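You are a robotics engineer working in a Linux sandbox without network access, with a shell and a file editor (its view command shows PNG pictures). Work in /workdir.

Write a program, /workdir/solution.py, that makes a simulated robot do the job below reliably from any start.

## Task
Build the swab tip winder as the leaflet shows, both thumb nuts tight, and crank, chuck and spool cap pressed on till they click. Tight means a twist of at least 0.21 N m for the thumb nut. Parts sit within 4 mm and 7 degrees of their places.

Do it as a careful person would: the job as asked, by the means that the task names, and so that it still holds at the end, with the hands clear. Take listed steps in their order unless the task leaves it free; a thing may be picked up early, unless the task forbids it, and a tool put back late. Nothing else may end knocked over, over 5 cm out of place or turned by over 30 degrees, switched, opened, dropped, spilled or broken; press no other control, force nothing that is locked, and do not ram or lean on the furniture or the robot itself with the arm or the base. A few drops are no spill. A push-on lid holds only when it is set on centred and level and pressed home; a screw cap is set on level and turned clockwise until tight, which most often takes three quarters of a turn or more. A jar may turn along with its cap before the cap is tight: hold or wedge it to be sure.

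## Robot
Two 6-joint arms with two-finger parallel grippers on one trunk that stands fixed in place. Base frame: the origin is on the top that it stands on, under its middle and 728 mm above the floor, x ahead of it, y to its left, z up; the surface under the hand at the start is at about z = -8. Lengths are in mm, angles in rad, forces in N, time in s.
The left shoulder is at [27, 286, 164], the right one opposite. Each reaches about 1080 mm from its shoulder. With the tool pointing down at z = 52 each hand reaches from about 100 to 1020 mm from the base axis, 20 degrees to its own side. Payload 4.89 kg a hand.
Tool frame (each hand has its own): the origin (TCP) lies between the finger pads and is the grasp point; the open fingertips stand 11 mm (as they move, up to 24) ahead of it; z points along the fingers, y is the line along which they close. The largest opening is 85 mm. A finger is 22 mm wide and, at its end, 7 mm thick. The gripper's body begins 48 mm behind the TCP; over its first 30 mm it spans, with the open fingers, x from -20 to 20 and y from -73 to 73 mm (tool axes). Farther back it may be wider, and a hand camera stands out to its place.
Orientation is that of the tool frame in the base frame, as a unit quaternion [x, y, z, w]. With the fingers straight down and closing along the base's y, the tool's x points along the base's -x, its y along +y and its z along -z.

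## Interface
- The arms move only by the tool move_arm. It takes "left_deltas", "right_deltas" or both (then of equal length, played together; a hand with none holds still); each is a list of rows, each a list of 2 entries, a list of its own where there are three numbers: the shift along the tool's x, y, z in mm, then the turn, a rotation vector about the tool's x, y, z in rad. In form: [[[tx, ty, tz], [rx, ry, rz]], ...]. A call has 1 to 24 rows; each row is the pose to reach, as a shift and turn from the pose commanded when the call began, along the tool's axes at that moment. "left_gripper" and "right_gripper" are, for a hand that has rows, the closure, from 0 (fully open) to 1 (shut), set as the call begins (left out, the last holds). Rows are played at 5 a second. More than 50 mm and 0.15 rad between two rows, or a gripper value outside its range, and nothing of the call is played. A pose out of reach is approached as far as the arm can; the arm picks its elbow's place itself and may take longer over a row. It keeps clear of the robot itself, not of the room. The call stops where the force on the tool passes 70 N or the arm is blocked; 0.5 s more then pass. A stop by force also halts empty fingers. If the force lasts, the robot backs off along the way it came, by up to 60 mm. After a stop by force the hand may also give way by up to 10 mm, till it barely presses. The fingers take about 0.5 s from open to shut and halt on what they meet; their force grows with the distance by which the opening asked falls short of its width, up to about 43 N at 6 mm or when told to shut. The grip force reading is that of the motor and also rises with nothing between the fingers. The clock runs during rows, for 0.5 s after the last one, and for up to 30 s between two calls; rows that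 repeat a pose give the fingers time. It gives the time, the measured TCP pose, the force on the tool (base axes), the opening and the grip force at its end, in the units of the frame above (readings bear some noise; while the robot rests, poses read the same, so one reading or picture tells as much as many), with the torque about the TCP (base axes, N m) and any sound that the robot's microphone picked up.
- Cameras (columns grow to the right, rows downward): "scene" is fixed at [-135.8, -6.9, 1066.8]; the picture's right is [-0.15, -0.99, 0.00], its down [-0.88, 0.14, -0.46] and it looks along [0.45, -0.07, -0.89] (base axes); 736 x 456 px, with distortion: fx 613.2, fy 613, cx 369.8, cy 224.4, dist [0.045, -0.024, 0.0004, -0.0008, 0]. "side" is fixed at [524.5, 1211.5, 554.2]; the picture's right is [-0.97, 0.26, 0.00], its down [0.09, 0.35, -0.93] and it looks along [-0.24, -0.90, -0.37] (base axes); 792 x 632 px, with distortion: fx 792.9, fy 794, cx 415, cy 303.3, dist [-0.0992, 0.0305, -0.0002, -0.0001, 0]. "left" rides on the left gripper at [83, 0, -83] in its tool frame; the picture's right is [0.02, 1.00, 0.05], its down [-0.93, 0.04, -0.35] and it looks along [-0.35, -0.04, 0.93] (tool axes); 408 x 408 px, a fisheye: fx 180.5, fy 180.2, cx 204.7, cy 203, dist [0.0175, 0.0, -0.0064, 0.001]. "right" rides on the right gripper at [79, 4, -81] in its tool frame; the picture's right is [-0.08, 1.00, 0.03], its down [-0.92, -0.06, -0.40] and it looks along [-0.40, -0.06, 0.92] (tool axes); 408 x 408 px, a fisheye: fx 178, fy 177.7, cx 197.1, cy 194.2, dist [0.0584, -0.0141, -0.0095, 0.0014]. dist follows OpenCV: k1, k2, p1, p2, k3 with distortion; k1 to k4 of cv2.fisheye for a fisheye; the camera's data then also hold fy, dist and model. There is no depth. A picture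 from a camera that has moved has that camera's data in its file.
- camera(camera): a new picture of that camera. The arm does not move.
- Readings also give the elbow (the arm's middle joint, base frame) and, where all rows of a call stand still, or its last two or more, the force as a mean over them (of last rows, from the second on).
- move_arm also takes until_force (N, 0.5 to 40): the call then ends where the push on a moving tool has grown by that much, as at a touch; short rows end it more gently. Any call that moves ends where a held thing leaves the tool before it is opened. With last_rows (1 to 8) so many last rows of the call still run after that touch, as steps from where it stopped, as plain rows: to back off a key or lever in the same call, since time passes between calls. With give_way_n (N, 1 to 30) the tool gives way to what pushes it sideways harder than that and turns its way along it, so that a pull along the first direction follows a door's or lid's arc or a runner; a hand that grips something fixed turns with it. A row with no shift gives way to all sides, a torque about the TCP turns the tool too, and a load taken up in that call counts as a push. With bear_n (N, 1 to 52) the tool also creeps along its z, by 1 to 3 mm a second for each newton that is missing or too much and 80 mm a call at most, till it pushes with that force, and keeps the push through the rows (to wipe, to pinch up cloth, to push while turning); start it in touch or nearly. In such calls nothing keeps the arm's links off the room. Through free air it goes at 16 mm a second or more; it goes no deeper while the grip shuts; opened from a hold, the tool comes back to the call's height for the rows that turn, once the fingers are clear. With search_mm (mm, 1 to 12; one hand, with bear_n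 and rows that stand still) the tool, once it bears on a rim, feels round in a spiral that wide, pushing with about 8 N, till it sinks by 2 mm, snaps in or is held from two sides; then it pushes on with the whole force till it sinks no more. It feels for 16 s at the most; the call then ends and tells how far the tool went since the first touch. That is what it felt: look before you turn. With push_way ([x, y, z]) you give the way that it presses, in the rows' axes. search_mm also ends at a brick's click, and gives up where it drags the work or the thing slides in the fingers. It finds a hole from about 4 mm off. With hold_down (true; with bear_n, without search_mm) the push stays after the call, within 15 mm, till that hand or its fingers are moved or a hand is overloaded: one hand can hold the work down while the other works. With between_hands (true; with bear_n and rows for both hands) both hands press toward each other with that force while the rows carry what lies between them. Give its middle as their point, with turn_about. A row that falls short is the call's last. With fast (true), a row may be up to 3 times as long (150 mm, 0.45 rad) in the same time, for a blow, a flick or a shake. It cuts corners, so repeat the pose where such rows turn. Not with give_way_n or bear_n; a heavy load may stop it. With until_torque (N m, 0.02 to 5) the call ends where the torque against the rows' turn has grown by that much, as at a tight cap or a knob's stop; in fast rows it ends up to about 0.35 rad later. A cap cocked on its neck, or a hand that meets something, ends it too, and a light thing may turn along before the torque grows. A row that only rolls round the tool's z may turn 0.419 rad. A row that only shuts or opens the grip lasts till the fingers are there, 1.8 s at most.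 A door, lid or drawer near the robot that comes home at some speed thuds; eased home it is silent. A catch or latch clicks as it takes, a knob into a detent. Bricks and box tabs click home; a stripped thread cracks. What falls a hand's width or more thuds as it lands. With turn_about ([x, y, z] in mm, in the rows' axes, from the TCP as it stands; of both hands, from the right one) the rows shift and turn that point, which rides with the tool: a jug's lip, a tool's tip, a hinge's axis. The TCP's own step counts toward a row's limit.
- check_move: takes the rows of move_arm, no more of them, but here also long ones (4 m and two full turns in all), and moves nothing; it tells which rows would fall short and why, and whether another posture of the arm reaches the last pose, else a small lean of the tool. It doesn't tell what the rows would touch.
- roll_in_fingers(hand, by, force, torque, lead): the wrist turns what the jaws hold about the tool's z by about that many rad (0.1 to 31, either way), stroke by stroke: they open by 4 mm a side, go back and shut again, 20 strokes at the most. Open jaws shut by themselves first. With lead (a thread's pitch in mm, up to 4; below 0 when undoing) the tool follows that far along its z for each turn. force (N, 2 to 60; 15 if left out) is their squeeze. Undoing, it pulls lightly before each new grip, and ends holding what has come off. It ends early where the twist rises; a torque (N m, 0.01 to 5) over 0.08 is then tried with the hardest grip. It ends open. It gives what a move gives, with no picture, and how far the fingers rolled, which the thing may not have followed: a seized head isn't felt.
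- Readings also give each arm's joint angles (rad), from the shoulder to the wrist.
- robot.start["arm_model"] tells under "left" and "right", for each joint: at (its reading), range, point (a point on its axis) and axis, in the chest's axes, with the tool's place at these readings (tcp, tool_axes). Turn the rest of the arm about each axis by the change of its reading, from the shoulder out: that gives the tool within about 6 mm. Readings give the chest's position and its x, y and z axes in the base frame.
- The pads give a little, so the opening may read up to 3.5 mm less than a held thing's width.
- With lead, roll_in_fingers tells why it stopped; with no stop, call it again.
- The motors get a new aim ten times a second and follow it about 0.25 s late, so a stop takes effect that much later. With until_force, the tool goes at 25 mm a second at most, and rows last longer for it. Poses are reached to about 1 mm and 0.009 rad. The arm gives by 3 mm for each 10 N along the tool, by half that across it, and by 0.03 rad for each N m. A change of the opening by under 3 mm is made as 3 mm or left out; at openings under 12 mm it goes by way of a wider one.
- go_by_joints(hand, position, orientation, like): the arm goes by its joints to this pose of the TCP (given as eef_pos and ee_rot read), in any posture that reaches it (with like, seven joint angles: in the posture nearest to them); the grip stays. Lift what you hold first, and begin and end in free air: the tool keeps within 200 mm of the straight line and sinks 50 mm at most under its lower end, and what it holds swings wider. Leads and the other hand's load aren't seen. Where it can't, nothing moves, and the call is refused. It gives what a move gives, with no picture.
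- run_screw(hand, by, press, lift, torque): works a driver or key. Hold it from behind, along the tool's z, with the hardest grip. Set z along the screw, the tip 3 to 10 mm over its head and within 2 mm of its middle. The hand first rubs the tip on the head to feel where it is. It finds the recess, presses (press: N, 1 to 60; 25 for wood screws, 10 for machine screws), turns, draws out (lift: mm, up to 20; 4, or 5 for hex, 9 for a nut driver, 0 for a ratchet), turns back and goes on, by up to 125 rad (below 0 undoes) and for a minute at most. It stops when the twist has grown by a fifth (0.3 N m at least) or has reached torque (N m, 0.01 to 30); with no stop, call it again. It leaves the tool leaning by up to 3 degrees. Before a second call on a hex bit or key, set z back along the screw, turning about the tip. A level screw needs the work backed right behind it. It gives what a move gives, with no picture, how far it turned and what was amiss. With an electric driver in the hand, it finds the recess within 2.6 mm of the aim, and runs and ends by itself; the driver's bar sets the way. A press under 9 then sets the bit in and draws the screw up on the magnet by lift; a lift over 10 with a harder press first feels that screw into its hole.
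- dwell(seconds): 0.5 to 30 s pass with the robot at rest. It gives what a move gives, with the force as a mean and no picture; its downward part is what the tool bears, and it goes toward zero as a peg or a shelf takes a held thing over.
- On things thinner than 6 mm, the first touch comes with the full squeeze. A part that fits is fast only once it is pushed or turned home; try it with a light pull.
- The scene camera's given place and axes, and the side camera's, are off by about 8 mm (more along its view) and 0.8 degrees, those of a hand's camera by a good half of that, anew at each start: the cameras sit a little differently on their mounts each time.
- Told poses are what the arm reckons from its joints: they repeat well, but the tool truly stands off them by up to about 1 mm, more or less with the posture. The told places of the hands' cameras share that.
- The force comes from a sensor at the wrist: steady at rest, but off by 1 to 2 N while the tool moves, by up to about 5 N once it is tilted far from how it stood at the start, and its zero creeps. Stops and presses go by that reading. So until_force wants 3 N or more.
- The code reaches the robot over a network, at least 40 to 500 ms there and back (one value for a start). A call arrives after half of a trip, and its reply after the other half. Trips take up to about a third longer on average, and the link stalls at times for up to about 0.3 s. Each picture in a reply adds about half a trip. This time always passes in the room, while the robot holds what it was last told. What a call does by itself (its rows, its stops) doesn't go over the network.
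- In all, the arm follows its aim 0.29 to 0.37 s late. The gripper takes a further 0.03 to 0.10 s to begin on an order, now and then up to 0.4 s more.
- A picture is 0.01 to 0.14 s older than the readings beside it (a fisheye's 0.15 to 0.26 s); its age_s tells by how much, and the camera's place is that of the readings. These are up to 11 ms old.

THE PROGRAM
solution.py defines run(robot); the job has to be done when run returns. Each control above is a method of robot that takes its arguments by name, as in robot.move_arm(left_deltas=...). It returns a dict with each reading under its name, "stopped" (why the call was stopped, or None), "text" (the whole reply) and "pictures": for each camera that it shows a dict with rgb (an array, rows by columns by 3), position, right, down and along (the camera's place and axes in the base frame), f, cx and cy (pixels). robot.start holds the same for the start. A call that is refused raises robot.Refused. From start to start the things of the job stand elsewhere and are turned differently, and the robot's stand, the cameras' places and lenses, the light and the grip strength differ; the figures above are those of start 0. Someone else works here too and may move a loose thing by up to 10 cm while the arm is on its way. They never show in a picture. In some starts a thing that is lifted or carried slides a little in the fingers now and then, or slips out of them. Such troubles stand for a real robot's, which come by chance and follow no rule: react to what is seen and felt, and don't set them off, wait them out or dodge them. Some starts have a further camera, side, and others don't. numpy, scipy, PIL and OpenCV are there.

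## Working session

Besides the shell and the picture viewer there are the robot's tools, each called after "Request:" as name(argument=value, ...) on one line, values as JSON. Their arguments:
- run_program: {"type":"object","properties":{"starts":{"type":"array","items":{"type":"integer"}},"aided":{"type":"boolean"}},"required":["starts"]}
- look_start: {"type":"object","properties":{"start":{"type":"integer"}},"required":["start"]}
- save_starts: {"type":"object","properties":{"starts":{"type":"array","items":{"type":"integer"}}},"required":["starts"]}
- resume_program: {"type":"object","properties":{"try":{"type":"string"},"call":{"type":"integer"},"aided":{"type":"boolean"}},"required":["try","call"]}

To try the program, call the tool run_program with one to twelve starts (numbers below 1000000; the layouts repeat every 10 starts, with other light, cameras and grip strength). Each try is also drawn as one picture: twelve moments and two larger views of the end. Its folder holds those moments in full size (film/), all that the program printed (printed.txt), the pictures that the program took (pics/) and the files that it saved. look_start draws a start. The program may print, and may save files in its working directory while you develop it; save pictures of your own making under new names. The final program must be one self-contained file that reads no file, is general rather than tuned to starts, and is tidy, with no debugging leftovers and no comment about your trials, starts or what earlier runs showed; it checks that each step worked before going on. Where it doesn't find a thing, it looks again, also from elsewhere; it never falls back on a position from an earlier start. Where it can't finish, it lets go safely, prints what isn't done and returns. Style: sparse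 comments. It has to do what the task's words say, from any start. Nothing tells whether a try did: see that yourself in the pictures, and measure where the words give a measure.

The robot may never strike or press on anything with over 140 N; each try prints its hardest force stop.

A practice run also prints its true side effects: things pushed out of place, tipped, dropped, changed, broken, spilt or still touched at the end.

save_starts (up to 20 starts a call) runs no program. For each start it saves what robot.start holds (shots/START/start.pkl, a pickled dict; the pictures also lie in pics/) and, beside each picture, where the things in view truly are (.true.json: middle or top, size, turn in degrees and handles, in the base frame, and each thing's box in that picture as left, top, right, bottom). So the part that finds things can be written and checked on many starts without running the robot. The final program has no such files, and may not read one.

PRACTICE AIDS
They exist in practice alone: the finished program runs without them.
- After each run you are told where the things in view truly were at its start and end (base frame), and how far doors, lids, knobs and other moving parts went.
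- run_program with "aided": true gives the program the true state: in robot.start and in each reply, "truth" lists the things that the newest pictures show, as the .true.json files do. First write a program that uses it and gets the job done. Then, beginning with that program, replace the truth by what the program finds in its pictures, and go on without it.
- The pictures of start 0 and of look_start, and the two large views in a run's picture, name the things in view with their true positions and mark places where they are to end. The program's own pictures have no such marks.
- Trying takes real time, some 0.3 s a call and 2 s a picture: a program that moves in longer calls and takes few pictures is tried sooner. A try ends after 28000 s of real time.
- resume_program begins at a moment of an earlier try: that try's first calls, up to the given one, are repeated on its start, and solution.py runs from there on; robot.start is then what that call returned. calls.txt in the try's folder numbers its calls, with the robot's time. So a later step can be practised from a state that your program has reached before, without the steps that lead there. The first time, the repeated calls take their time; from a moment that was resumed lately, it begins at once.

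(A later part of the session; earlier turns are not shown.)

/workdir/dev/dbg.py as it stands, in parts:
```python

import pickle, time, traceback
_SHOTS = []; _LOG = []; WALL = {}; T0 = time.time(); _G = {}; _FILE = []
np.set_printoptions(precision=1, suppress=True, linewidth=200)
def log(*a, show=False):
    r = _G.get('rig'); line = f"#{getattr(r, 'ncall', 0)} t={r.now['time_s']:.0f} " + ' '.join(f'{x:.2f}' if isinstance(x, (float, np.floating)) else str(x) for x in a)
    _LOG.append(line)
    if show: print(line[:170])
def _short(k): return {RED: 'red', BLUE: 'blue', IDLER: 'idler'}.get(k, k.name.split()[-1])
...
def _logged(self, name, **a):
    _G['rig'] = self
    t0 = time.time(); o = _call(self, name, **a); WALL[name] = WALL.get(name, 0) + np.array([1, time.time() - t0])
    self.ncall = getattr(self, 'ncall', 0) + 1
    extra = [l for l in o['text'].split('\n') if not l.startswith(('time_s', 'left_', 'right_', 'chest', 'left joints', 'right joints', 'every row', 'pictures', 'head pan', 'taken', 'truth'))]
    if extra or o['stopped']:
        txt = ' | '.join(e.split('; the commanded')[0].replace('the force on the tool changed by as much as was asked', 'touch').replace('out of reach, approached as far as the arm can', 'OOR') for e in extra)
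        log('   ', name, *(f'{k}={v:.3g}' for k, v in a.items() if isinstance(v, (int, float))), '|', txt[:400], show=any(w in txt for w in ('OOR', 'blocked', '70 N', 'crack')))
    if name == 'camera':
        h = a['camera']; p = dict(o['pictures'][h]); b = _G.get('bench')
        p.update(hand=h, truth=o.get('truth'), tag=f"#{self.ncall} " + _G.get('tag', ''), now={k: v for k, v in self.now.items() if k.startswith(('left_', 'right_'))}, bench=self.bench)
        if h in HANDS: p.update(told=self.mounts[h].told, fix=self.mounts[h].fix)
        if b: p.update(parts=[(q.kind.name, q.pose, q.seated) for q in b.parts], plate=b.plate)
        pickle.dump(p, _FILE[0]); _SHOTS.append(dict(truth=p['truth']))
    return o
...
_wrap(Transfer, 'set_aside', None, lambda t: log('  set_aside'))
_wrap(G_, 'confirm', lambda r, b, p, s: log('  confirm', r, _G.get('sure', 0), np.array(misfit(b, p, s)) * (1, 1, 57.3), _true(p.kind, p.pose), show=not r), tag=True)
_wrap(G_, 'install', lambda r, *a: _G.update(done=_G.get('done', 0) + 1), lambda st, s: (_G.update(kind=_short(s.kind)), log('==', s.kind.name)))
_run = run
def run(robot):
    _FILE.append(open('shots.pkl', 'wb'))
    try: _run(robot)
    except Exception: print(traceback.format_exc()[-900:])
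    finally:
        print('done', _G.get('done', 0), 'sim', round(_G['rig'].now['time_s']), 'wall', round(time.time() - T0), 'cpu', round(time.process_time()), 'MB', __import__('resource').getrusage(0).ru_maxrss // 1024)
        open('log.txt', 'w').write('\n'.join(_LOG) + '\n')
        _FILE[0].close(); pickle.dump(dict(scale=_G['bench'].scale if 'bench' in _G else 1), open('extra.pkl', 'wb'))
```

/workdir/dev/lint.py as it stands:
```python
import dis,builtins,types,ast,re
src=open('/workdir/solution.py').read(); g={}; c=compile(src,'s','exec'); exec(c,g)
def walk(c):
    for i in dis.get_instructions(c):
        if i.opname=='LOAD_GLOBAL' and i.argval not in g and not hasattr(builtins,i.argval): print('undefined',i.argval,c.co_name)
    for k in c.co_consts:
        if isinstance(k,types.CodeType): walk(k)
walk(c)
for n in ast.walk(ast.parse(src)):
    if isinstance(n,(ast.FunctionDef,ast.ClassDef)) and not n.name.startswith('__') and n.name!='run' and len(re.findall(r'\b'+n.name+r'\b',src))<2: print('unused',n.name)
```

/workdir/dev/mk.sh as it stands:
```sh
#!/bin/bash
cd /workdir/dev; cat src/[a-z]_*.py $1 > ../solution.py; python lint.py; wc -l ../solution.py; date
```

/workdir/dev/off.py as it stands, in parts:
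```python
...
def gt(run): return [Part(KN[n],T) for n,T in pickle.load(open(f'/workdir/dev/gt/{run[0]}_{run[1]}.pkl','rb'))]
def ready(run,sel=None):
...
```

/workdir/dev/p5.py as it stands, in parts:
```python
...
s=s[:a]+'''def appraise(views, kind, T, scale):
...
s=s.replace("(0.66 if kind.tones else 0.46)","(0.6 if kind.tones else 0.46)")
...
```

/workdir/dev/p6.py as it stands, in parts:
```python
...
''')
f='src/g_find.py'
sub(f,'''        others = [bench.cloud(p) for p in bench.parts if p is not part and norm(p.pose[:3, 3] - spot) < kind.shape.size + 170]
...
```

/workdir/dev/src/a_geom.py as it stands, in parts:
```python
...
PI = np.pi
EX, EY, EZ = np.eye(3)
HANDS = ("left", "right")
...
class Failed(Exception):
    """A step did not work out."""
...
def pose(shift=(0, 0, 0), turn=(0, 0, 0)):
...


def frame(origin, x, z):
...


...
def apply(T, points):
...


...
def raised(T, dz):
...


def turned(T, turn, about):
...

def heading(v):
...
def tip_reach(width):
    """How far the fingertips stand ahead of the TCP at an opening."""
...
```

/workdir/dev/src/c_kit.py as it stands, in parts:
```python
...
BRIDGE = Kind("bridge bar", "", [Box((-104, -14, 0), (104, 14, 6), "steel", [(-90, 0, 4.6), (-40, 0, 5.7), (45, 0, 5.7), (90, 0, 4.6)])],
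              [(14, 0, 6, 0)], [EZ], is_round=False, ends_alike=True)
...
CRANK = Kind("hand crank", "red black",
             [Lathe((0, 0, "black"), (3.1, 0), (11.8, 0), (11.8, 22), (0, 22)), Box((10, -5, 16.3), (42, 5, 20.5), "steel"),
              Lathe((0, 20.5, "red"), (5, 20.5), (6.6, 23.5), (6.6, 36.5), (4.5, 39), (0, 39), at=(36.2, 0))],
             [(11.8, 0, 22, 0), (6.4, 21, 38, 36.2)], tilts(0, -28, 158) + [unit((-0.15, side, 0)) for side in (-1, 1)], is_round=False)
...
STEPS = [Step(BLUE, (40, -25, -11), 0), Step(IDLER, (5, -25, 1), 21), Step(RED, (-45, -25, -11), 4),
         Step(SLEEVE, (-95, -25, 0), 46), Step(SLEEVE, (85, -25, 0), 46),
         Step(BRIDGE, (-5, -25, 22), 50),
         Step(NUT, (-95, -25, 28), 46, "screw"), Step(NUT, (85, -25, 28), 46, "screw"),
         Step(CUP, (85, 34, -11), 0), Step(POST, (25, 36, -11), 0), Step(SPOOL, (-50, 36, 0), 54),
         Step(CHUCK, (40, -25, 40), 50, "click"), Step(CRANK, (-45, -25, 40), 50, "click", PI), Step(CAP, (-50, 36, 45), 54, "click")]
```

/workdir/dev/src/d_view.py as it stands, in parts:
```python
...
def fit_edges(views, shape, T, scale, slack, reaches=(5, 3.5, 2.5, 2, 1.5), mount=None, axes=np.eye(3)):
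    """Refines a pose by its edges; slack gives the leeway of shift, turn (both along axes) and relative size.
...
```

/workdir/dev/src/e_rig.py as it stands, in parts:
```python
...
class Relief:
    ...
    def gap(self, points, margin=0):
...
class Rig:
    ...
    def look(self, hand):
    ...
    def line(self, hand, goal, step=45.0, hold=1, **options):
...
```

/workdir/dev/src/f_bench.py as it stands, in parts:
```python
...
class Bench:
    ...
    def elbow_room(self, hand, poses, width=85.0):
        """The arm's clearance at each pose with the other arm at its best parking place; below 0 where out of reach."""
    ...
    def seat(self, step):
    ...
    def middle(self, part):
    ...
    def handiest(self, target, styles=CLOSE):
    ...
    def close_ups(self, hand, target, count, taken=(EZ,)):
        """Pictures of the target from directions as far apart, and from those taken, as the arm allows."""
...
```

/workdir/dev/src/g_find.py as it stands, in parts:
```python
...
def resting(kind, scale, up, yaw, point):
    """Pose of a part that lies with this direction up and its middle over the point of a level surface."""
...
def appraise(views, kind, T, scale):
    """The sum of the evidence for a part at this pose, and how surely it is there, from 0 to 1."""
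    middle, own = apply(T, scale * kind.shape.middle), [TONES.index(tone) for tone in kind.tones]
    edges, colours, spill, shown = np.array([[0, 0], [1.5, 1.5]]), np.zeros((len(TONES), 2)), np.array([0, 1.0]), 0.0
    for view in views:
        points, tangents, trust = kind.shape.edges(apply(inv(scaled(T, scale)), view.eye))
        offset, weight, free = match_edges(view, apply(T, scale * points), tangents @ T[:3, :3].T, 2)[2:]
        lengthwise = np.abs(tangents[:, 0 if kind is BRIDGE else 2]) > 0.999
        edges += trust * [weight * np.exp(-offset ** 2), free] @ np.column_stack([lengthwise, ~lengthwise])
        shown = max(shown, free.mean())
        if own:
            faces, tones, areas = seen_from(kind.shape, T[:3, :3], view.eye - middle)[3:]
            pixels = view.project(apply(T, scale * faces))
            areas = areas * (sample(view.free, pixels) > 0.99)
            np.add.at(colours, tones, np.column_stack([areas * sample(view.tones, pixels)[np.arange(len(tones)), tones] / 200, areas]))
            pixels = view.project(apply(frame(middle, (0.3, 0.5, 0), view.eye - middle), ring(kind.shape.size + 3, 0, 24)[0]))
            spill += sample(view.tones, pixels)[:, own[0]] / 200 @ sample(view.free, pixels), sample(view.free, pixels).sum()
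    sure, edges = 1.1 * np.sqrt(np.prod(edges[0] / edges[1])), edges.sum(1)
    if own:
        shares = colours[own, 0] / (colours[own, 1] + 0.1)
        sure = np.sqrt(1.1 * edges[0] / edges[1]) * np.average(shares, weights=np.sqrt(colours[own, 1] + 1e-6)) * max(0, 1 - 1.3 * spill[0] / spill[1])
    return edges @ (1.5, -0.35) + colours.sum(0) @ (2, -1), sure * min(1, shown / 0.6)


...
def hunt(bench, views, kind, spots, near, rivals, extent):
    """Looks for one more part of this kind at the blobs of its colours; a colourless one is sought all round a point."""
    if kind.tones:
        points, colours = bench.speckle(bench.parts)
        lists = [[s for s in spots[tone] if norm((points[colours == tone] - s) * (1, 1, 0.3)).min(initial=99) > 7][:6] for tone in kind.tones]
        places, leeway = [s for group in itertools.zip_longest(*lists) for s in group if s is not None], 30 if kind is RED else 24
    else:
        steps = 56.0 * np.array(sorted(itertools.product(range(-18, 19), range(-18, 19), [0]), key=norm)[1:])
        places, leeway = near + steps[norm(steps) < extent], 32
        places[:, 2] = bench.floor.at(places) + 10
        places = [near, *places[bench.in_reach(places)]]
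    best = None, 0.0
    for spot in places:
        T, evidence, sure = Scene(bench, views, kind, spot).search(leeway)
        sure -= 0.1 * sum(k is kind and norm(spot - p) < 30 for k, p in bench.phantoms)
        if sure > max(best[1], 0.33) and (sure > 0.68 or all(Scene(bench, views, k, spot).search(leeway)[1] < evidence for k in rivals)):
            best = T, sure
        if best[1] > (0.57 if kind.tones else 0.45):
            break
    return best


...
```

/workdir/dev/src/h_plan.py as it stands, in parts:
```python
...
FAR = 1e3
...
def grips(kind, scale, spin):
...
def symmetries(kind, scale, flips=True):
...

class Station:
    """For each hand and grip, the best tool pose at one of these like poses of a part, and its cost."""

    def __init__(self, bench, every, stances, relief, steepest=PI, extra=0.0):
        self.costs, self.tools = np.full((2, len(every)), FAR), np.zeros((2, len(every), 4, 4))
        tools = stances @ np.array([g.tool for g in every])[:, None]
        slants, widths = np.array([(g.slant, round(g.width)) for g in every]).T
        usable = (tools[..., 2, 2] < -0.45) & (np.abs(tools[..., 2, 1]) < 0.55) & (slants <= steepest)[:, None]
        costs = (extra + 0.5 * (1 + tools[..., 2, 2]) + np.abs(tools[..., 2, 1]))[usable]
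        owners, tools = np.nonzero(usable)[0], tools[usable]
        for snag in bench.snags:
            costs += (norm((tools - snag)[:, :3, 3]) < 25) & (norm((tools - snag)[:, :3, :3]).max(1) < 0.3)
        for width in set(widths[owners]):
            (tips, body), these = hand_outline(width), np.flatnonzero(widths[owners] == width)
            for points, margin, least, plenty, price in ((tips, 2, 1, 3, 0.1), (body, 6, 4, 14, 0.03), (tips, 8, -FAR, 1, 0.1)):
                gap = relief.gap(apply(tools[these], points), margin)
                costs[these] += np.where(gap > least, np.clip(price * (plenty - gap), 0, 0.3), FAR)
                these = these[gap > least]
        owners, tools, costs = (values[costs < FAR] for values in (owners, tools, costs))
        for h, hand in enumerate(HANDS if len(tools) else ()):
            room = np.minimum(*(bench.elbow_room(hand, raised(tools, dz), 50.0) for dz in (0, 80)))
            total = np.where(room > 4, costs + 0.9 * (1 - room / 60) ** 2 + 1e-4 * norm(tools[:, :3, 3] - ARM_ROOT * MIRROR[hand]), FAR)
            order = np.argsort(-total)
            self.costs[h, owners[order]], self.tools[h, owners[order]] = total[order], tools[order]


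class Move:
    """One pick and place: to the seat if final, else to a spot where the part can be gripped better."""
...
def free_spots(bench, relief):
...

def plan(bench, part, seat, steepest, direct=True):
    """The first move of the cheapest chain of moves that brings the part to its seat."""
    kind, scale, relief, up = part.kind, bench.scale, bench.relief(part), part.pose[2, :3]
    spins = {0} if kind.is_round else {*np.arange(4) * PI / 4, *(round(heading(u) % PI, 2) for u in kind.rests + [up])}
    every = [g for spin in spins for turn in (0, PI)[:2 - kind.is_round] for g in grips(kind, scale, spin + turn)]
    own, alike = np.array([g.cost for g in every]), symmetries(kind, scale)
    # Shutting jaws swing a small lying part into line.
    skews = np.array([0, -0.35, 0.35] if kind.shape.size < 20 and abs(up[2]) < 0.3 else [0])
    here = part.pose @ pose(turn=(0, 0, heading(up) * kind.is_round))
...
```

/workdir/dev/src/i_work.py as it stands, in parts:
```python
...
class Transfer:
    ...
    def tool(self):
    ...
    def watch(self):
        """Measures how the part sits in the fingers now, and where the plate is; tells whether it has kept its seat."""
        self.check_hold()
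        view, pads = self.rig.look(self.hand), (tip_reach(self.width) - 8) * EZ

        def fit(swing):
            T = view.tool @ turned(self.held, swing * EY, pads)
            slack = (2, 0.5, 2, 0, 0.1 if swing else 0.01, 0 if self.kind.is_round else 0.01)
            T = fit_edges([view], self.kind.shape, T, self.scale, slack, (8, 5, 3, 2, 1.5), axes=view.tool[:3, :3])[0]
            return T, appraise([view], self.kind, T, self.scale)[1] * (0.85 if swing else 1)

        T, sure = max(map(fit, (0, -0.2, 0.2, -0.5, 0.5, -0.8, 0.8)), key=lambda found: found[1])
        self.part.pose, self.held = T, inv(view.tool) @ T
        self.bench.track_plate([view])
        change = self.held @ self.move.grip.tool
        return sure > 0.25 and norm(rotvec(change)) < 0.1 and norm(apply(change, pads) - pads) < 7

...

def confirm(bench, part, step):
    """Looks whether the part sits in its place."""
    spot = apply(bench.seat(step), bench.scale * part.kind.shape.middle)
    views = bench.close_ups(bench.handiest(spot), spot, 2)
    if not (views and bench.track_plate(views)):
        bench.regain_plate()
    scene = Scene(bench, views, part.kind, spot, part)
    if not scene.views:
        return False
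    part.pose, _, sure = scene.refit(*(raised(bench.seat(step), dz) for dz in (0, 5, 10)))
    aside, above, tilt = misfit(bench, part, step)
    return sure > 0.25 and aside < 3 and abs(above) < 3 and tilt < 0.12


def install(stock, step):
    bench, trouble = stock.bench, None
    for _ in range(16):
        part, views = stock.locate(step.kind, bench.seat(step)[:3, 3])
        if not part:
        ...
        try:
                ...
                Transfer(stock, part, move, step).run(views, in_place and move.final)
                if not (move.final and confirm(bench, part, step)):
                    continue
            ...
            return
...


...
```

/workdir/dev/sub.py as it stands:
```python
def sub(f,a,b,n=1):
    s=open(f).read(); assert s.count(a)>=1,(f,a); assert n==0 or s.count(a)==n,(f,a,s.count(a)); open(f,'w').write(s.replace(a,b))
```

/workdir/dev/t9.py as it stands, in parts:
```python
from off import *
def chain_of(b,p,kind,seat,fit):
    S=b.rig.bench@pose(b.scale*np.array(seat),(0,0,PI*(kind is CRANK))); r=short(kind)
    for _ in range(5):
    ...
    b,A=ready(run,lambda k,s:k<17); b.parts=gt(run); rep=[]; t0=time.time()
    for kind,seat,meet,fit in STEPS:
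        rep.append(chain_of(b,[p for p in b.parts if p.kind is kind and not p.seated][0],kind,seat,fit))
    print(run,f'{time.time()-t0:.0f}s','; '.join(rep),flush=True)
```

```bash
cd /workdir/dev; export OMP_NUM_THREADS=1 OPENBLAS_NUM_THREADS=1; python - <<'E'
from sub import sub
f='src/g_find.py'
sub(f,"sure, edges = 1.1 * np.sqrt(np.prod","sure, edges = (0.9 if kind is BRIDGE else 1.1) * np.sqrt(np.prod")
sub(f,"0.57 if kind.tones else 0.45","0.57 if kind.tones else 0.48")
f='src/i_work.py'
sub(f,'''        view, pads = self.rig.look(self.hand), (tip_reach(self.width) - 8) * EZ

''','''        view, pads = self.rig.look(self.hand), (tip_reach(self.width) - 8) * EZ
        axes = frame(0 * EZ, view.tool[:3, 0], apply(view.tool, pads) - view.eye)[:3, :3]

''')
sub(f,'''slack = (2, 0.5, 2, 0, 0.1 if swing else 0.01, 0 if self.kind.is_round else 0.01)
            T = fit_edges([view], self.kind.shape, T, self.scale, slack, (8, 5, 3, 2, 1.5), axes=view.tool[:3, :3])[0]''',
'''slack = (2, 0.5, 2 * (self.kind is BRIDGE), 0, 0.1 if swing else 0.01)
            T = fit_edges([view], self.kind.shape, T, self.scale, slack, (8, 5, 3, 2, 1.5), axes=axes)[0]''')
sub(f,'def confirm(bench, part, step):','def confirm(bench, part, step, hand):')
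sub(f,'bench.close_ups(bench.handiest(spot), spot, 2)','bench.close_ups(hand, spot, 2)')
sub(f,'confirm(bench, part, step)):','confirm(bench, part, step, move.hand)):')
sub('dbg.py',"lambda r, b, p, s: log('  confirm'","lambda r, b, p, s, h: log('  confirm'")
sub('dbg.py',"    _G['rig'] = self\n","    _G['rig'] = self\n    if self.now['time_s'] > _G.get('t0', 0) + 520: raise SystemError('step too long')\n")
sub('dbg.py',"_G.update(kind=_short(s.kind))","_G.update(kind=_short(s.kind), t0=st.bench.rig.now['time_s'])")
sub('dbg.py',"    except Exception: print","    except SystemError as e: print(e, _G.get('kind'))\n    except Exception: print")
sub('dbg.py',"    if show: print(line[:170])","    if show: _G['n'] = _G.get('n', 0) + 1; _G['n'] < 7 and print(line[:130])")
sub('dbg.py',"    _LOG.append(line)\n","    open('log.txt', 'a').write(line + '\\n')\n")
sub('dbg.py',"        open('log.txt', 'w').write('\\n'.join(_LOG) + '\\n')\n","")
sub('dbg.py',"import pickle, time, traceback\n","import pickle, time, traceback\ncv2.setNumThreads(1)\n")
sub('t9.py',"def chain_of(b,p,kind,seat,fit):\n    S=b.rig.bench@pose(b.scale*np.array(seat),(0,0,PI*(kind is CRANK)));","def chain_of(b,p,st):\n    kind,fit=st.kind,st.fit; S=b.seat(st);")
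sub('t9.py',"""    for kind,seat,meet,fit in STEPS:
        rep.append(chain_of(b,[p for p in b.parts if p.kind is kind and not p.seated][0],kind,seat,fit))""","""    for st in STEPS:
        rep.append(chain_of(b,[p for p in b.parts if p.kind is st.kind and not p.seated][0],st))""")
E
cat > t15.py <<'E'
from t9 import *
import resource
M=lambda:resource.getrusage(0).ru_maxrss//1024
print(M()); b,A=ready((8,8),lambda k,s:k<17); b.parts=gt((8,8)); print(M())
import tracemalloc; tracemalloc.start()
for i in (0,5,11,12):
    st=STEPS[i]; t0=time.time(); tracemalloc.reset_peak(); print(chain_of(b,[p for p in b.parts if p.kind is st.kind][0],st),round(time.time()-t0),[x>>20 for x in tracemalloc.get_traced_memory()])
E
python t15.py; free -m
```

```text
85
198
blue r0/38 5 [0, 254]
bar r0/40 6 [1, 30]
chuck r35/25 r0/48 4 [1, 248]
crank r90/47 r41/49 r0/48 47 [5, 116]
               total        used        free      shared  buff/cache   available
Mem:            3984         319        3243          13         647        3665
Swap:              0           0           0
```

```bash
cd /workdir/dev; export OMP_NUM_THREADS=1 OPENBLAS_NUM_THREADS=1; python - <<'E'
from sub import sub
f='src/h_plan.py'
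s=open(f).read(); a=s.index('def plan(')
s=s[:a]+'''def stopovers(bench, part, relief, spots):
    """Poses in which the part could be put down at these spots, none much further from upright than it is."""
    for spot, rest in itertools.product(spots, part.kind.rests):
        for yaw in np.arange(1 if part.kind.is_round and abs(rest[2]) > 0.99 else 8) * PI / 4:
            T = resting(part.kind, bench.scale, rest, yaw + heading(bench.plate[:3, 0]), spot)
            if rest[2] > min(part.pose[2, 2], 0.9) - 0.45 and relief.gap(apply(T, bench.scale * part.kind.shape.hull), 6) > -3:
                yield T


def plan(bench, part, seat, steepest, direct=True):
    """The first move of the cheapest chain of moves that brings the part to its seat."""
    kind, scale, relief, up = part.kind, bench.scale, bench.relief(part), part.pose[2, :3]
    spins = {0} if kind.is_round else {*np.arange(4) * PI / 4, *(round(heading(u) % PI, 2) for u in kind.rests + [up])}
    every = [g for spin in spins for turn in (0, PI)[:2 - kind.is_round] for g in grips(kind, scale, spin + turn)]
    alike, spots = symmetries(kind, scale), free_spots(bench, relief)
    # Shutting jaws swing a small lying part into line.
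    skews = np.array([0, -0.35, 0.35] if kind.shape.size < 20 and abs(up[2]) < 0.3 else [0])
    here = part.pose @ pose(turn=heading(up) * kind.is_round * EZ)
    here = np.concatenate([turned(here, skew * EZ, bench.middle(part)) @ alike for skew in skews])
    for slant, stages, budget in ((0, [], 2.2), (steepest, [], 3.1), (PI, spots[:1], FAR), (PI, spots[1:3], FAR)):
        choice = [g for g in every if g.slant <= slant]
        stations = [Station(bench, choice, here, relief, extra=np.repeat(3 * np.abs(skews), len(alike))),
                    Station(bench, choice, seat @ symmetries(kind, scale, False), relief, steepest)]
        stations[1].costs += [2.0 * g.slant for g in choice]
        stations += [Station(bench, choice, T @ alike, relief) for T in stopovers(bench, part, relief, stages)]
        costs = (np.array([s.costs for s in stations]) + [g.cost / 2 for g in choice]).reshape(len(stations), -1)
        hops = 1.2 + np.array([(costs + row).min(1) for row in costs])
        hops[0, 1] += 0 if direct else FAR
        remaining = np.where(np.arange(len(stations)) == 1, 0, FAR)
        for _ in range(3):
            remaining = np.minimum(remaining, (hops + remaining).min(1))
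        to = 1 + np.argmin((hops[0] + remaining)[1:])
        if hops[0, to] + remaining[to] < budget:
            h, g = divmod(np.argmin(costs[0] + costs[to]), len(choice))
            return Move(HANDS[h], choice[g], stations[0].tools[h, g], stations[to].tools[h, g], to == 1)
    raise Failed(f"no way to take hold of the {kind.name}")
'''
open(f,'w').write(s)
sub(f,"gap = relief.gap(apply(tools[these], points), margin)","gap = in_batches(lambda T: relief.gap(apply(T, points), margin), tools[these])")
sub(f,"room = np.minimum(*(bench.elbow_room(hand, raised(tools, dz), 50.0) for dz in (0, 80)))","room = in_batches(lambda T: np.minimum(bench.elbow_room(hand, T, 50.0), bench.elbow_room(hand, raised(T, 80), 50.0)), tools)")
sub(f,'class Station:','''def in_batches(measure, poses):
    return np.concatenate([measure(batch) for batch in np.array_split(poses, 1 + len(poses) // 200)])


class Station:''')
sub(f,"enumerate(HANDS if len(tools) else ())","enumerate(HANDS)")
sub('t15.py','tracemalloc.start()','')
E
python t15.py; ./mk.sh dbg.py
```

```text
85
198
blue r0/38 1 [0, 0]
bar r0/40 2 [0, 0]
chuck r35/25 r0/48 2 [0, 0]
crank r90/47 r41/49 r0/48 22 [0, 0]
1854 ../solution.py
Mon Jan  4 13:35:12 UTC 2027
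```

Request:
run_program(starts=[0,1,2,3,4,5,8,9], aided=true)

```text
start 0: the program ran to its end; ended at 1641 s after 640 calls; force stops 1, the hardest at 84 N; side effects: winder crank is still touched; picture: runs/015_start0/film.png
truly, at the start (base frame, mm): large red wheel middle [342.0, 198.0, 32.0], turned -13.0 degrees; yellow idler wheel middle [349.0, 20.0, 11.0], turned -39.0 degrees; small blue wheel middle [144.0, 310.0, 21.0], turned 9.0 degrees; spacer sleeve middle [424.0, 248.0, 14.0], turned 37.0 degrees; spacer sleeve middle [265.0, 440.0, 2.0], turned -149.0 degrees; bridge bar middle [328.0, 369.0, 17.0], turned 165.0 degrees; cotton spool middle [347.0, -175.0, 23.0], turned -160.0 degrees; guide post middle [255.0, -272.0, 41.0], turned 11.0 degrees; wetting cup middle [147.0, -168.0, 20.0], turned -99.0 degrees; thumb nut middle [216.0, -167.0, 10.0], turned 61.0 degrees; thumb nut middle [390.0, -82.0, 10.0], turned -112.0 degrees; hand crank middle [319.0, -334.0, 9.0], turned -125.0 degrees; brass chuck middle [132.0, -241.0, 12.0], turned -6.0 degrees; orange spool cap middle [140.0, -115.0, 10.0], turned 69.0 degrees; tip winder leaflet middle [492.0, -374.0, 124.0], turned -96.0 degrees; small orange t-shirt middle [592.0, 37.0, 23.0], its own corners (two of the hem, then the upper outer ends) [[513.0, 39.0, -7.0], [586.0, 41.0, -7.0], [630.0, -67.0, -7.0], [546.0, 118.0, -7.0]], the middle of its top edge [673.0, 4.0, -3.0], 21% lying open
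truly, at the end (base frame, mm): large red wheel middle [352.0, 64.0, 43.0], turned -41.0 degrees; yellow idler wheel middle [315.0, 33.0, 32.0], turned 34.0 degrees; small blue wheel middle [290.0, 12.0, 43.0], turned 92.0 degrees; spacer sleeve middle [389.0, 94.0, 35.0], turned -108.0 degrees; spacer sleeve middle [257.0, -15.0, 35.0], turned 176.0 degrees; bridge bar middle [323.0, 39.0, 48.0], turned -140.0 degrees; cotton spool middle [392.0, 21.0, 44.0], turned 164.0 degrees; guide post middle [385.0, -182.0, 12.0], turned 19.0 degrees; wetting cup middle [292.0, -60.0, 30.0], turned 137.0 degrees; thumb nut middle [256.0, -15.0, 57.0], turned 131.0 degrees; thumb nut middle [389.0, 94.0, 57.0], turned -136.0 degrees; hand crank middle [338.0, 70.0, 81.0], turned -26.0 degrees; brass chuck middle [290.0, 12.0, 76.0], turned 57.0 degrees; orange spool cap middle [140.0, -116.0, 10.0], turned 69.0 degrees; winder base middle [334.0, 18.0, 39.0], turned -140.0 degrees; cream assembly board middle [290.0, 40.0, 4.0], turned -96.0 degrees
#412 t=1174   FAILED in travel : the left hand was stopped on its way
#474 t=1307   confirm False 0.72 [ 3.3 -0.1  0. ] crank at [229.  108.9  80.1] tilt 0 TRUE d=[-0.   0.1  0.9] tilt 0 [shot 142]
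#488 t=1332   FAILED in travel : the left hand was stopped on its way
#501 t=1359   inspect 0 0.20 crank at [375.5  64.   81.8] tilt 9 TRUE d=[-12.5   9.   -0.8] tilt 0 [shot 151]
#514 t=1385   inspect 0 0.08 crank at [118.3 315.3  10.8] tilt 116 TRUE d=[ 244.7 -242.3   70.2] tilt 0 [shot 157]
#545 t=1444 survey 13
step too long crank
done 12 sim 1641 wall 1868 cpu 111 MB 350

start 1: the program ran to its end; ended at 1131 s after 458 calls; force stops 1, the hardest at 81 N; side effects: none; picture: runs/015_start1/film.png
truly, at the start (base frame, mm): large red wheel middle [49.0, 139.0, 11.0], turned 142.0 degrees; yellow idler wheel middle [199.0, 115.0, 12.0], turned -15.0 degrees; small blue wheel middle [133.0, 214.0, 36.0], turned 154.0 degrees; spacer sleeve middle [296.0, 239.0, 15.0], turned 20.0 degrees; spacer sleeve middle [189.0, 353.0, 3.0], turned 36.0 degrees; bridge bar middle [208.0, 295.0, 18.0], turned -172.0 degrees; cotton spool middle [409.0, -332.0, 24.0], turned -137.0 degrees; guide post middle [304.0, -333.0, 41.0], turned -98.0 degrees; wetting cup middle [216.0, -243.0, 21.0], turned -26.0 degrees; thumb nut middle [103.0, -277.0, 0.0], turned -109.0 degrees; thumb nut middle [278.0, -300.0, 11.0], turned -55.0 degrees; hand crank middle [281.0, -210.0, 13.0], turned 82.0 degrees; brass chuck middle [201.0, -301.0, 13.0], turned 139.0 degrees; orange spool cap middle [366.0, -152.0, 11.0], turned 164.0 degrees; tip winder leaflet middle [564.0, -319.0, 126.0], turned -79.0 degrees; small orange t-shirt middle [549.0, 49.0, 25.0], its own corners (two of the hem, then the upper outer ends) [[472.0, 30.0, -5.0], [541.0, 51.0, -6.0], [612.0, -41.0, -6.0], [483.0, 115.0, -6.0]], the middle of its top edge [635.0, 39.0, -2.0],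 21% lying open
truly, at the end (base frame, mm): large red wheel middle [184.0, 9.0, 43.0], turned 114.0 degrees; yellow idler wheel middle [191.0, -37.0, 32.0], turned -21.0 degrees; small blue wheel middle [195.0, -70.0, 43.0], turned 130.0 degrees; spacer sleeve middle [177.0, 55.0, 35.0], turned 43.0 degrees; spacer sleeve middle [202.0, -111.0, 35.0], turned 105.0 degrees; bridge bar middle [189.0, -28.0, 48.0], turned -81.0 degrees; cotton spool middle [409.0, -331.0, 24.0], turned -137.0 degrees; guide post middle [304.0, -333.0, 41.0], turned -98.0 degrees; wetting cup middle [216.0, -243.0, 21.0], turned -26.0 degrees; thumb nut middle [176.0, 55.0, 58.0], turned 18.0 degrees; thumb nut middle [278.0, -300.0, 11.0], turned -55.0 degrees; hand crank middle [281.0, -210.0, 13.0], turned 82.0 degrees; brass chuck middle [200.0, -300.0, 13.0], turned 119.0 degrees; orange spool cap middle [366.0, -152.0, 11.0], turned 164.0 degrees; winder base middle [213.0, -29.0, 40.0], turned -81.0 degrees; cream assembly board middle [256.0, -28.0, 5.0], turned -81.0 degrees
#274 t=782     move_arm | left hand OOR: row 7 (row 7: joint 6 at its end (1 is at the shoulder); short by 1.0 mm and 0.105 rad)
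#274 t=782   FAILED in travel : no clear way for the left hand
#274 t=782   FAILED in travel : no clear way for the left hand
#275 t=784   FAILED in travel : no clear way for the left hand
#275 t=784   FAILED in travel : no clear way for the left hand
#275 t=784   FAILED in travel : no clear way for the left hand
step too long nut
done 6 sim 1131 wall 1132 cpu 69 MB 314

start 2: the program ran to its end; ended at 1789 s after 690 calls; force stops 1, the hardest at 104 N; side effects: none; picture: runs/015_start2/film.png
truly, at the start (base frame, mm): large red wheel middle [113.0, 85.0, 19.0], turned 133.0 degrees; yellow idler wheel middle [299.0, 144.0, 9.0], turned -27.0 degrees; small blue wheel middle [188.0, 205.0, 30.0], turned 20.0 degrees; spacer sleeve middle [212.0, 331.0, 1.0], turned 170.0 degrees; spacer sleeve middle [101.0, 227.0, 12.0], turned 19.0 degrees; bridge bar middle [226.0, 269.0, 16.0], turned -165.0 degrees; cotton spool middle [445.0, -192.0, 21.0], turned 99.0 degrees; guide post middle [377.0, -342.0, 38.0], turned -76.0 degrees; wetting cup middle [229.0, -240.0, 18.0], turned -108.0 degrees; thumb nut middle [313.0, -311.0, 8.0], turned 125.0 degrees; thumb nut middle [456.0, -293.0, 8.0], turned 170.0 degrees; hand crank middle [293.0, -200.0, 10.0], turned 25.0 degrees; brass chuck middle [209.0, -339.0, -1.0], turned -47.0 degrees; orange spool cap middle [273.0, -399.0, 9.0], turned 75.0 degrees; small orange t-shirt middle [587.0, 59.0, 22.0], its own corners (two of the hem, then the upper outer ends) [[511.0, 33.0, -8.0], [579.0, 60.0, -8.0], [658.0, -26.0, -9.0], [515.0, 119.0, -9.0]], the middle of its top edge [674.0, 56.0, -5.0], 21% lying open; tip winder leaflet middle [657.0, -334.0, 123.0], turned -74.0 degrees
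truly, at the end (base frame, mm): large red wheel middle [341.0, -74.0, 40.0], turned 72.0 degrees; yellow idler wheel middle [373.0, -107.0, 29.0], turned 58.0 degrees; small blue wheel middle [396.0, -131.0, 40.0], turned -27.0 degrees; spacer sleeve middle [425.0, -161.0, 32.0], turned -41.0 degrees; spacer sleeve middle [308.0, -41.0, 32.0], turned 107.0 degrees; bridge bar middle [367.0, -100.0, 45.0], turned -46.0 degrees; cotton spool middle [378.0, -31.0, 42.0], turned -152.0 degrees; guide post middle [427.0, -81.0, 46.0], turned -35.0 degrees; wetting cup middle [464.0, -123.0, 28.0], turned -62.0 degrees; thumb nut middle [308.0, -41.0, 55.0], turned 146.0 degrees; thumb nut middle [425.0, -161.0, 55.0], turned -20.0 degrees; hand crank middle [293.0, -200.0, 10.0], turned 26.0 degrees; brass chuck middle [396.0, -131.0, 72.0], turned 130.0 degrees; orange spool cap middle [274.0, -399.0, 9.0], turned 75.0 degrees; small orange t-shirt middle [587.0, 59.0, 22.0], its own corners (two of the hem, then the upper outer ends) [[511.0, 33.0, -8.0], [579.0, 60.0, -8.0], [658.0, -26.0, -9.0], [515.0, 119.0, -9.0]], the middle of its top edge [674.0, 56.0, -5.0], 21% lying open; cream assembly board middle [302.0, -44.0, 3.0], turned -76.0 degrees
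#85 t=167   FAILED in travel : the right hand was stopped on its way
#323 t=892   LOSE spool [ 445.1 -192.6   21.4] nut check_round
#544 t=1520   FAILED in travel : the right hand was stopped on its way
#552 t=1531   inspect 0 0.03 chuck at [ 402.5 -120.6   64.6] tilt 10 TRUE d=[ -6.5 -10.4   7.4] tilt 0 [shot 157]
#560 t=1540   hunt chuck NONE 0.00
#590 t=1599 survey 13
step too long chuck
done 11 sim 1788 wall 2100 cpu 79 MB 341

start 3: the program ran to its end; ended at 976 s after 419 calls; force stops 5, the hardest at 92 N; side effects: none; picture: runs/015_start3/film.png
truly, at the start (base frame, mm): large red wheel middle [226.0, 159.0, 33.0], turned -35.0 degrees; yellow idler wheel middle [278.0, 18.0, 11.0], turned -179.0 degrees; small blue wheel middle [1.0, 127.0, 22.0], turned 14.0 degrees; spacer sleeve middle [124.0, 297.0, 3.0], turned 126.0 degrees; spacer sleeve middle [167.0, 307.0, 3.0], turned -127.0 degrees; bridge bar middle [149.0, 245.0, 18.0], turned -164.0 degrees; cotton spool middle [397.0, -228.0, 24.0], turned 165.0 degrees; guide post middle [308.0, -383.0, 42.0], turned -87.0 degrees; wetting cup middle [116.0, -302.0, 10.0], turned 53.0 degrees; thumb nut middle [196.0, -277.0, 11.0], turned -86.0 degrees; thumb nut middle [364.0, -369.0, 11.0], turned 61.0 degrees; hand crank middle [253.0, -297.0, 13.0], turned 110.0 degrees; brass chuck middle [176.0, -372.0, 12.0], turned -163.0 degrees; orange spool cap middle [184.0, -434.0, 11.0], turned -31.0 degrees; small orange t-shirt middle [513.0, 28.0, 24.0], its own corners (two of the hem, then the upper outer ends) [[438.0, 2.0, -6.0], [505.0, 29.0, -6.0], [585.0, -56.0, -7.0], [441.0, 87.0, -7.0]], the middle of its top edge [600.0, 26.0, -3.0], 21% lying open; cream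 assembly board middle [229.0, -77.0, 5.0], turned -75.0 degrees
truly, at the end (base frame, mm): large red wheel middle [152.0, -47.0, 44.0], turned 104.0 degrees; yellow idler wheel middle [164.0, -94.0, 33.0], turned -56.0 degrees; small blue wheel middle [173.0, -126.0, 44.0], turned 42.0 degrees; spacer sleeve middle [140.0, -2.0, 35.0], turned -17.0 degrees; spacer sleeve middle [183.0, -168.0, 35.0], turned -172.0 degrees; bridge bar middle [162.0, -84.0, 49.0], turned -76.0 degrees; cotton spool middle [397.0, -228.0, 24.0], turned 165.0 degrees; guide post middle [308.0, -383.0, 42.0], turned -87.0 degrees; wetting cup middle [116.0, -302.0, 10.0], turned 53.0 degrees; thumb nut middle [140.0, -1.0, 58.0], turned -155.0 degrees; thumb nut middle [330.0, -157.0, 11.0], turned -29.0 degrees; hand crank middle [253.0, -297.0, 13.0], turned 110.0 degrees; brass chuck middle [175.0, -373.0, 12.0], turned -127.0 degrees; orange spool cap middle [184.0, -434.0, 11.0], turned -31.0 degrees
#240 t=651     move_arm | left hand OOR: row 15 (row 15: joint 6 at its end (1 is at the shoulder); short by 1.0 mm and 0.157 rad)
#240 t=651   FAILED in travel : no clear way for the left hand
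#240 t=651   FAILED in travel : no clear way for the left hand
#240 t=651   FAILED in travel : no clear way for the left hand
#240 t=651   FAILED in travel : no clear way for the left hand
#240 t=651   FAILED in travel : no clear way for the left hand
step too long nut
done 6 sim 976 wall 1092 cpu 58 MB 310

start 4: the program ran to its end; ended at 1643 s after 592 calls; force stops 0; side effects: none; picture: runs/015_start4/film.png
truly, at the start (base frame, mm): large red wheel middle [259.0, 233.0, 36.0], turned -167.0 degrees; yellow idler wheel middle [404.0, 225.0, 11.0], turned 64.0 degrees; small blue wheel middle [174.0, 245.0, 21.0], turned -118.0 degrees; spacer sleeve middle [366.0, 422.0, 3.0], turned -160.0 degrees; spacer sleeve middle [329.0, 447.0, 3.0], turned 17.0 degrees; bridge bar middle [366.0, 360.0, 18.0], turned -7.0 degrees; cotton spool middle [307.0, -374.0, 12.0], turned -9.0 degrees; guide post middle [237.0, -274.0, 41.0], turned 14.0 degrees; wetting cup middle [193.0, -112.0, 21.0], turned 27.0 degrees; thumb nut middle [91.0, -171.0, -1.0], turned -104.0 degrees; thumb nut middle [330.0, -306.0, 10.0], turned 173.0 degrees; hand crank middle [241.0, -210.0, 14.0], turned -136.0 degrees; brass chuck middle [101.0, -100.0, 1.0], turned -45.0 degrees; orange spool cap middle [366.0, -177.0, 11.0], turned 76.0 degrees; tip winder leaflet middle [487.0, -380.0, 125.0], turned -100.0 degrees; small orange t-shirt middle [602.0, 3.0, 24.0], its own corners (two of the hem, then the upper outer ends) [[523.0, 13.0, -6.0], [596.0, 7.0, -6.0], [630.0, -104.0, -7.0], [564.0, 88.0, -7.0]], the middle of its top edge [679.0, -37.0, -3.0], 21% lying open
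truly, at the end (base frame, mm): large red wheel middle [245.0, 95.0, 43.0], turned -77.0 degrees; yellow idler wheel middle [235.0, 48.0, 32.0], turned -162.0 degrees; small blue wheel middle [228.0, 15.0, 43.0], turned 35.0 degrees; spacer sleeve middle [254.0, 141.0, 35.0], turned -84.0 degrees; spacer sleeve middle [219.0, -27.0, 35.0], turned 66.0 degrees; bridge bar middle [237.0, 57.0, 48.0], turned -102.0 degrees; cotton spool middle [303.0, 87.0, 45.0], turned 69.0 degrees; guide post middle [288.0, 18.0, 49.0], turned 43.0 degrees; wetting cup middle [275.0, -38.0, 30.0], turned -79.0 degrees; thumb nut middle [254.0, 141.0, 58.0], turned 92.0 degrees; thumb nut middle [220.0, -27.0, 58.0], turned 70.0 degrees; hand crank middle [248.0, 109.0, 81.0], turned -102.0 degrees; brass chuck middle [228.0, 15.0, 76.0], turned -6.0 degrees; orange spool cap middle [302.0, 88.0, 74.0], turned 140.0 degrees
#86 t=169   FAILED in travel : the right hand was stopped on its way
#196 t=426   FAILED in travel : the left hand was stopped on its way
#335 t=1065   inspect 0 0.00 cup at [ 193.  -112.3   21.2] tilt 0 TRUE d=[91.  -9.7 -0.2] tilt 0 [shot 103]
#381 t=1163   FAILED in travel : the left hand was stopped on its way
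done 14 sim 1643 wall 1880 cpu 79 MB 330

start 5: the program ran to its end; ended at 1643 s after 628 calls; force stops 0; side effects: none; picture: runs/015_start5/film.png
truly, at the start (base frame, mm): large red wheel middle [175.0, 103.0, 32.0], turned 156.0 degrees; yellow idler wheel middle [350.0, -41.0, 9.0], turned 74.0 degrees; small blue wheel middle [75.0, 60.0, 19.0], turned 92.0 degrees; spacer sleeve middle [242.0, 344.0, 0.0], turned -16.0 degrees; spacer sleeve middle [78.0, 212.0, 0.0], turned -39.0 degrees; bridge bar middle [225.0, 259.0, 15.0], turned -166.0 degrees; cotton spool middle [427.0, -232.0, 21.0], turned 170.0 degrees; guide post middle [347.0, -360.0, 38.0], turned -79.0 degrees; wetting cup middle [184.0, -335.0, 7.0], turned -24.0 degrees; thumb nut middle [284.0, -330.0, 8.0], turned 105.0 degrees; thumb nut middle [136.0, -232.0, -3.0], turned 163.0 degrees; hand crank middle [197.0, -434.0, -1.0], turned -34.0 degrees; brass chuck middle [272.0, -282.0, 10.0], turned -167.0 degrees; orange spool cap middle [414.0, -141.0, 8.0], turned 45.0 degrees; tip winder leaflet middle [631.0, -397.0, 123.0], turned -80.0 degrees; small orange t-shirt middle [577.0, 29.0, 22.0], its own corners (two of the hem, then the upper outer ends) [[500.0, 7.0, -8.0], [569.0, 31.0, -8.0], [644.0, -59.0, -9.0], [508.0, 93.0, -9.0]], the middle of its top edge [664.0, 22.0, -5.0], 21% lying open
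truly, at the end (base frame, mm): large red wheel middle [215.0, -27.0, 40.0], turned -73.0 degrees; yellow idler wheel middle [223.0, -72.0, 29.0], turned 131.0 degrees; small blue wheel middle [230.0, -104.0, 40.0], turned 80.0 degrees; spacer sleeve middle [238.0, -144.0, 32.0], turned -80.0 degrees; bridge bar middle [221.0, -62.0, 45.0], turned -79.0 degrees; cotton spool middle [269.0, -11.0, 41.0], turned 167.0 degrees; guide post middle [282.0, -79.0, 45.0], turned -96.0 degrees; wetting cup middle [291.0, -134.0, 27.0], turned 11.0 degrees; thumb nut middle [237.0, -145.0, 54.0], turned -179.0 degrees; thumb nut middle [206.0, 19.0, 54.0], turned -161.0 degrees; hand crank middle [213.0, -13.0, 77.0], turned -84.0 degrees; brass chuck middle [230.0, -104.0, 72.0], turned 43.0 degrees; orange spool cap middle [269.0, -11.0, 70.0], turned 4.0 degrees; tip winder leaflet middle [631.0, -397.0, 123.0], turned -80.0 degrees
#86 t=159   FAILED in pick : the small blue wheel has moved
#265 t=555   confirm False 0.47 [0.7 3.1 0. ] bar at [221.3 -62.4  47. ] tilt 0 TRUE d=[-0.3  0.4 -2. ] tilt 0 [shot 82]
#489 t=1326     move_arm left_gripper=0.576 | left hand OOR: row 17 (row 17: the arm would meet the robot's body; short by 8.0 mm 
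#490 t=1327     move_arm | left hand OOR: row 1 (row 1: the arm would meet the robot's body; short by 5.0 mm and 0.017 rad)
#491 t=1328     move_arm left_gripper=0.576 | left hand OOR: row 1 (row 1: the arm would meet the robot's body; short by 22.0 mm a
#493 t=1330     move_arm left_gripper=0.576 | left hand OOR: row 1 (row 1: the arm would meet the robot's body; short by 9.0 mm an
done 14 sim 1643 wall 1778 cpu 103 MB 354

start 8: the program ran to its end; ended at 2147 s after 760 calls; force stops 0; side effects: none; picture: runs/015_start8/film.png
truly, at the start (base frame, mm): large red wheel middle [94.0, 125.0, 27.0], turned -76.0 degrees; yellow idler wheel middle [238.0, 140.0, 16.0], turned -139.0 degrees; small blue wheel middle [104.0, 198.0, 38.0], turned 104.0 degrees; spacer sleeve middle [174.0, 336.0, 7.0], turned -162.0 degrees; spacer sleeve middle [104.0, 298.0, 19.0], turned -9.0 degrees; bridge bar middle [221.0, 282.0, 23.0], turned -160.0 degrees; cotton spool middle [396.0, -191.0, 28.0], turned 111.0 degrees; guide post middle [312.0, -374.0, 47.0], turned 8.0 degrees; wetting cup middle [135.0, -271.0, 14.0], turned 158.0 degrees; thumb nut middle [154.0, -332.0, 5.0], turned -104.0 degrees; thumb nut middle [452.0, -398.0, 15.0], turned -18.0 degrees; hand crank middle [365.0, -473.0, 5.0], turned -130.0 degrees; brass chuck middle [262.0, -377.0, 17.0], turned 176.0 degrees; orange spool cap middle [314.0, -317.0, 15.0], turned 25.0 degrees; tip winder leaflet middle [600.0, -385.0, 129.0], turned -83.0 degrees; small orange t-shirt middle [560.0, 19.0, 28.0], its own corners (two of the hem, then the upper outer ends) [[482.0, 2.0, -2.0], [553.0, 21.0, -3.0], [622.0, -72.0, -3.0], [495.0, 86.0, -3.0]], the middle of its top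 edge [646.0, 7.0, 1.0], 21% lying open
truly, at the end (base frame, mm): large red wheel middle [190.0, -15.0, 49.0], turned -11.0 degrees; yellow idler wheel middle [196.0, -63.0, 37.0], turned -109.0 degrees; small blue wheel middle [201.0, -97.0, 49.0], turned -148.0 degrees; spacer sleeve middle [207.0, -142.0, 40.0], turned 89.0 degrees; spacer sleeve middle [184.0, 34.0, 40.0], turned -162.0 degrees; bridge bar middle [195.0, -54.0, 54.0], turned -83.0 degrees; cotton spool middle [249.0, -2.0, 50.0], turned -156.0 degrees; guide post middle [258.0, -75.0, 54.0], turned 45.0 degrees; wetting cup middle [264.0, -133.0, 35.0], turned -134.0 degrees; thumb nut middle [184.0, 34.0, 64.0], turned -158.0 degrees; thumb nut middle [207.0, -141.0, 64.0], turned -63.0 degrees; hand crank middle [188.0, 0.0, 88.0], turned -82.0 degrees; brass chuck middle [201.0, -97.0, 82.0], turned -8.0 degrees; orange spool cap middle [249.0, -2.0, 80.0], turned -162.0 degrees; tip winder leaflet middle [600.0, -385.0, 129.0], turned -83.0 degrees; shelf tray leaflet middle [548.0, 73.0, 969.0], turned -82.0 degrees
#218 t=517   inspect 0 0.15 sleeve at [174.  336.7   7.3] tilt 0 TRUE d=[63.  59.3 -0.3] tilt 0 [shot 70]
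#226 t=528   hunt sleeve NONE 0.00
#260 t=600 survey 13
#369 t=1041   FAILED in travel : the right hand was stopped on its way
#405 t=1114   FAILED in travel : the right hand was stopped on its way
#585 t=1716     move_arm | right hand OOR: row 2 (row 2: the arm would meet the robot's body; short by 15.0 mm and 0.0 rad)
done 14 sim 2146 wall 2706 cpu 119 MB 350

start 9: the program ran to its end; ended at 1966 s after 624 calls; force stops 0; side effects: none; picture: runs/015_start9/film.png
truly, at the start (base frame, mm): large red wheel middle [161.0, 121.0, 37.0], turned 82.0 degrees; yellow idler wheel middle [124.0, 26.0, 10.0], turned 15.0 degrees; small blue wheel middle [138.0, 196.0, 37.0], turned -176.0 degrees; spacer sleeve middle [166.0, 345.0, 1.0], turned 6.0 degrees; spacer sleeve middle [249.0, 336.0, 15.0], turned 146.0 degrees; bridge bar middle [205.0, 282.0, 19.0], turned -161.0 degrees; cotton spool middle [459.0, -207.0, 25.0], turned -68.0 degrees; guide post middle [365.0, -354.0, 43.0], turned -76.0 degrees; wetting cup middle [281.0, -352.0, 22.0], turned -84.0 degrees; thumb nut middle [164.0, -312.0, 0.0], turned -47.0 degrees; thumb nut middle [427.0, -384.0, 12.0], turned -135.0 degrees; hand crank middle [478.0, -346.0, 14.0], turned -109.0 degrees; brass chuck middle [229.0, -357.0, 13.0], turned -175.0 degrees; orange spool cap middle [226.0, -424.0, 0.0], turned -17.0 degrees; tip winder leaflet middle [649.0, -358.0, 126.0], turned -74.0 degrees; small orange t-shirt middle [572.0, 60.0, 25.0], its own corners (two of the hem, then the upper outer ends) [[497.0, 34.0, -5.0], [565.0, 61.0, -6.0], [644.0, -24.0, -6.0], [501.0, 120.0, -6.0]], the middle of its top edge [660.0, 57.0, -2.0], 21% lying open
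truly, at the end (base frame, mm): large red wheel middle [209.0, -12.0, 45.0], turned 21.0 degrees; yellow idler wheel middle [220.0, -59.0, 34.0], turned -94.0 degrees; small blue wheel middle [228.0, -92.0, 45.0], turned -13.0 degrees; spacer sleeve middle [238.0, -135.0, 37.0], turned -17.0 degrees; spacer sleeve middle [198.0, 35.0, 37.0], turned 143.0 degrees; bridge bar middle [218.0, -50.0, 50.0], turned -76.0 degrees; cotton spool middle [266.0, 7.0, 47.0], turned -177.0 degrees; guide post middle [282.0, -64.0, 51.0], turned -33.0 degrees; wetting cup middle [293.0, -121.0, 32.0], turned 125.0 degrees; thumb nut middle [197.0, 35.0, 60.0], turned -61.0 degrees; thumb nut middle [238.0, -135.0, 60.0], turned 162.0 degrees; hand crank middle [206.0, 3.0, 84.0], turned -79.0 degrees; brass chuck middle [228.0, -92.0, 79.0], turned -148.0 degrees; orange spool cap middle [265.0, 6.0, 76.0], turned -135.0 degrees; tip winder leaflet middle [649.0, -358.0, 126.0], turned -74.0 degrees
#462 t=1543     move_arm | left hand OOR: row 7 (row 7: the arm would meet the other arm; short by 34.0 mm and 0.035 rad)
#464 t=1547     move_arm | left hand OOR: row 4 (row 4: the arm would meet the other arm; short by 38.0 mm and 0.017 rad)
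#466 t=1551     move_arm | left hand OOR: row 3 (row 3: the arm would meet the other arm; short by 16.0 mm and 0.017 rad)
#467 t=1552     move_arm | left hand OOR: row 1 (row 1: the arm would meet the other arm; short by 15.0 mm and 0.017 rad)
#467 t=1552   FAILED in travel : no clear way for the left hand
#468 t=1554     move_arm | left hand OOR: row 1 (row 1: the arm would meet the other arm; short by 40.0 mm and 0.052 rad)
done 14 sim 1965 wall 2221 cpu 103 MB 342
```

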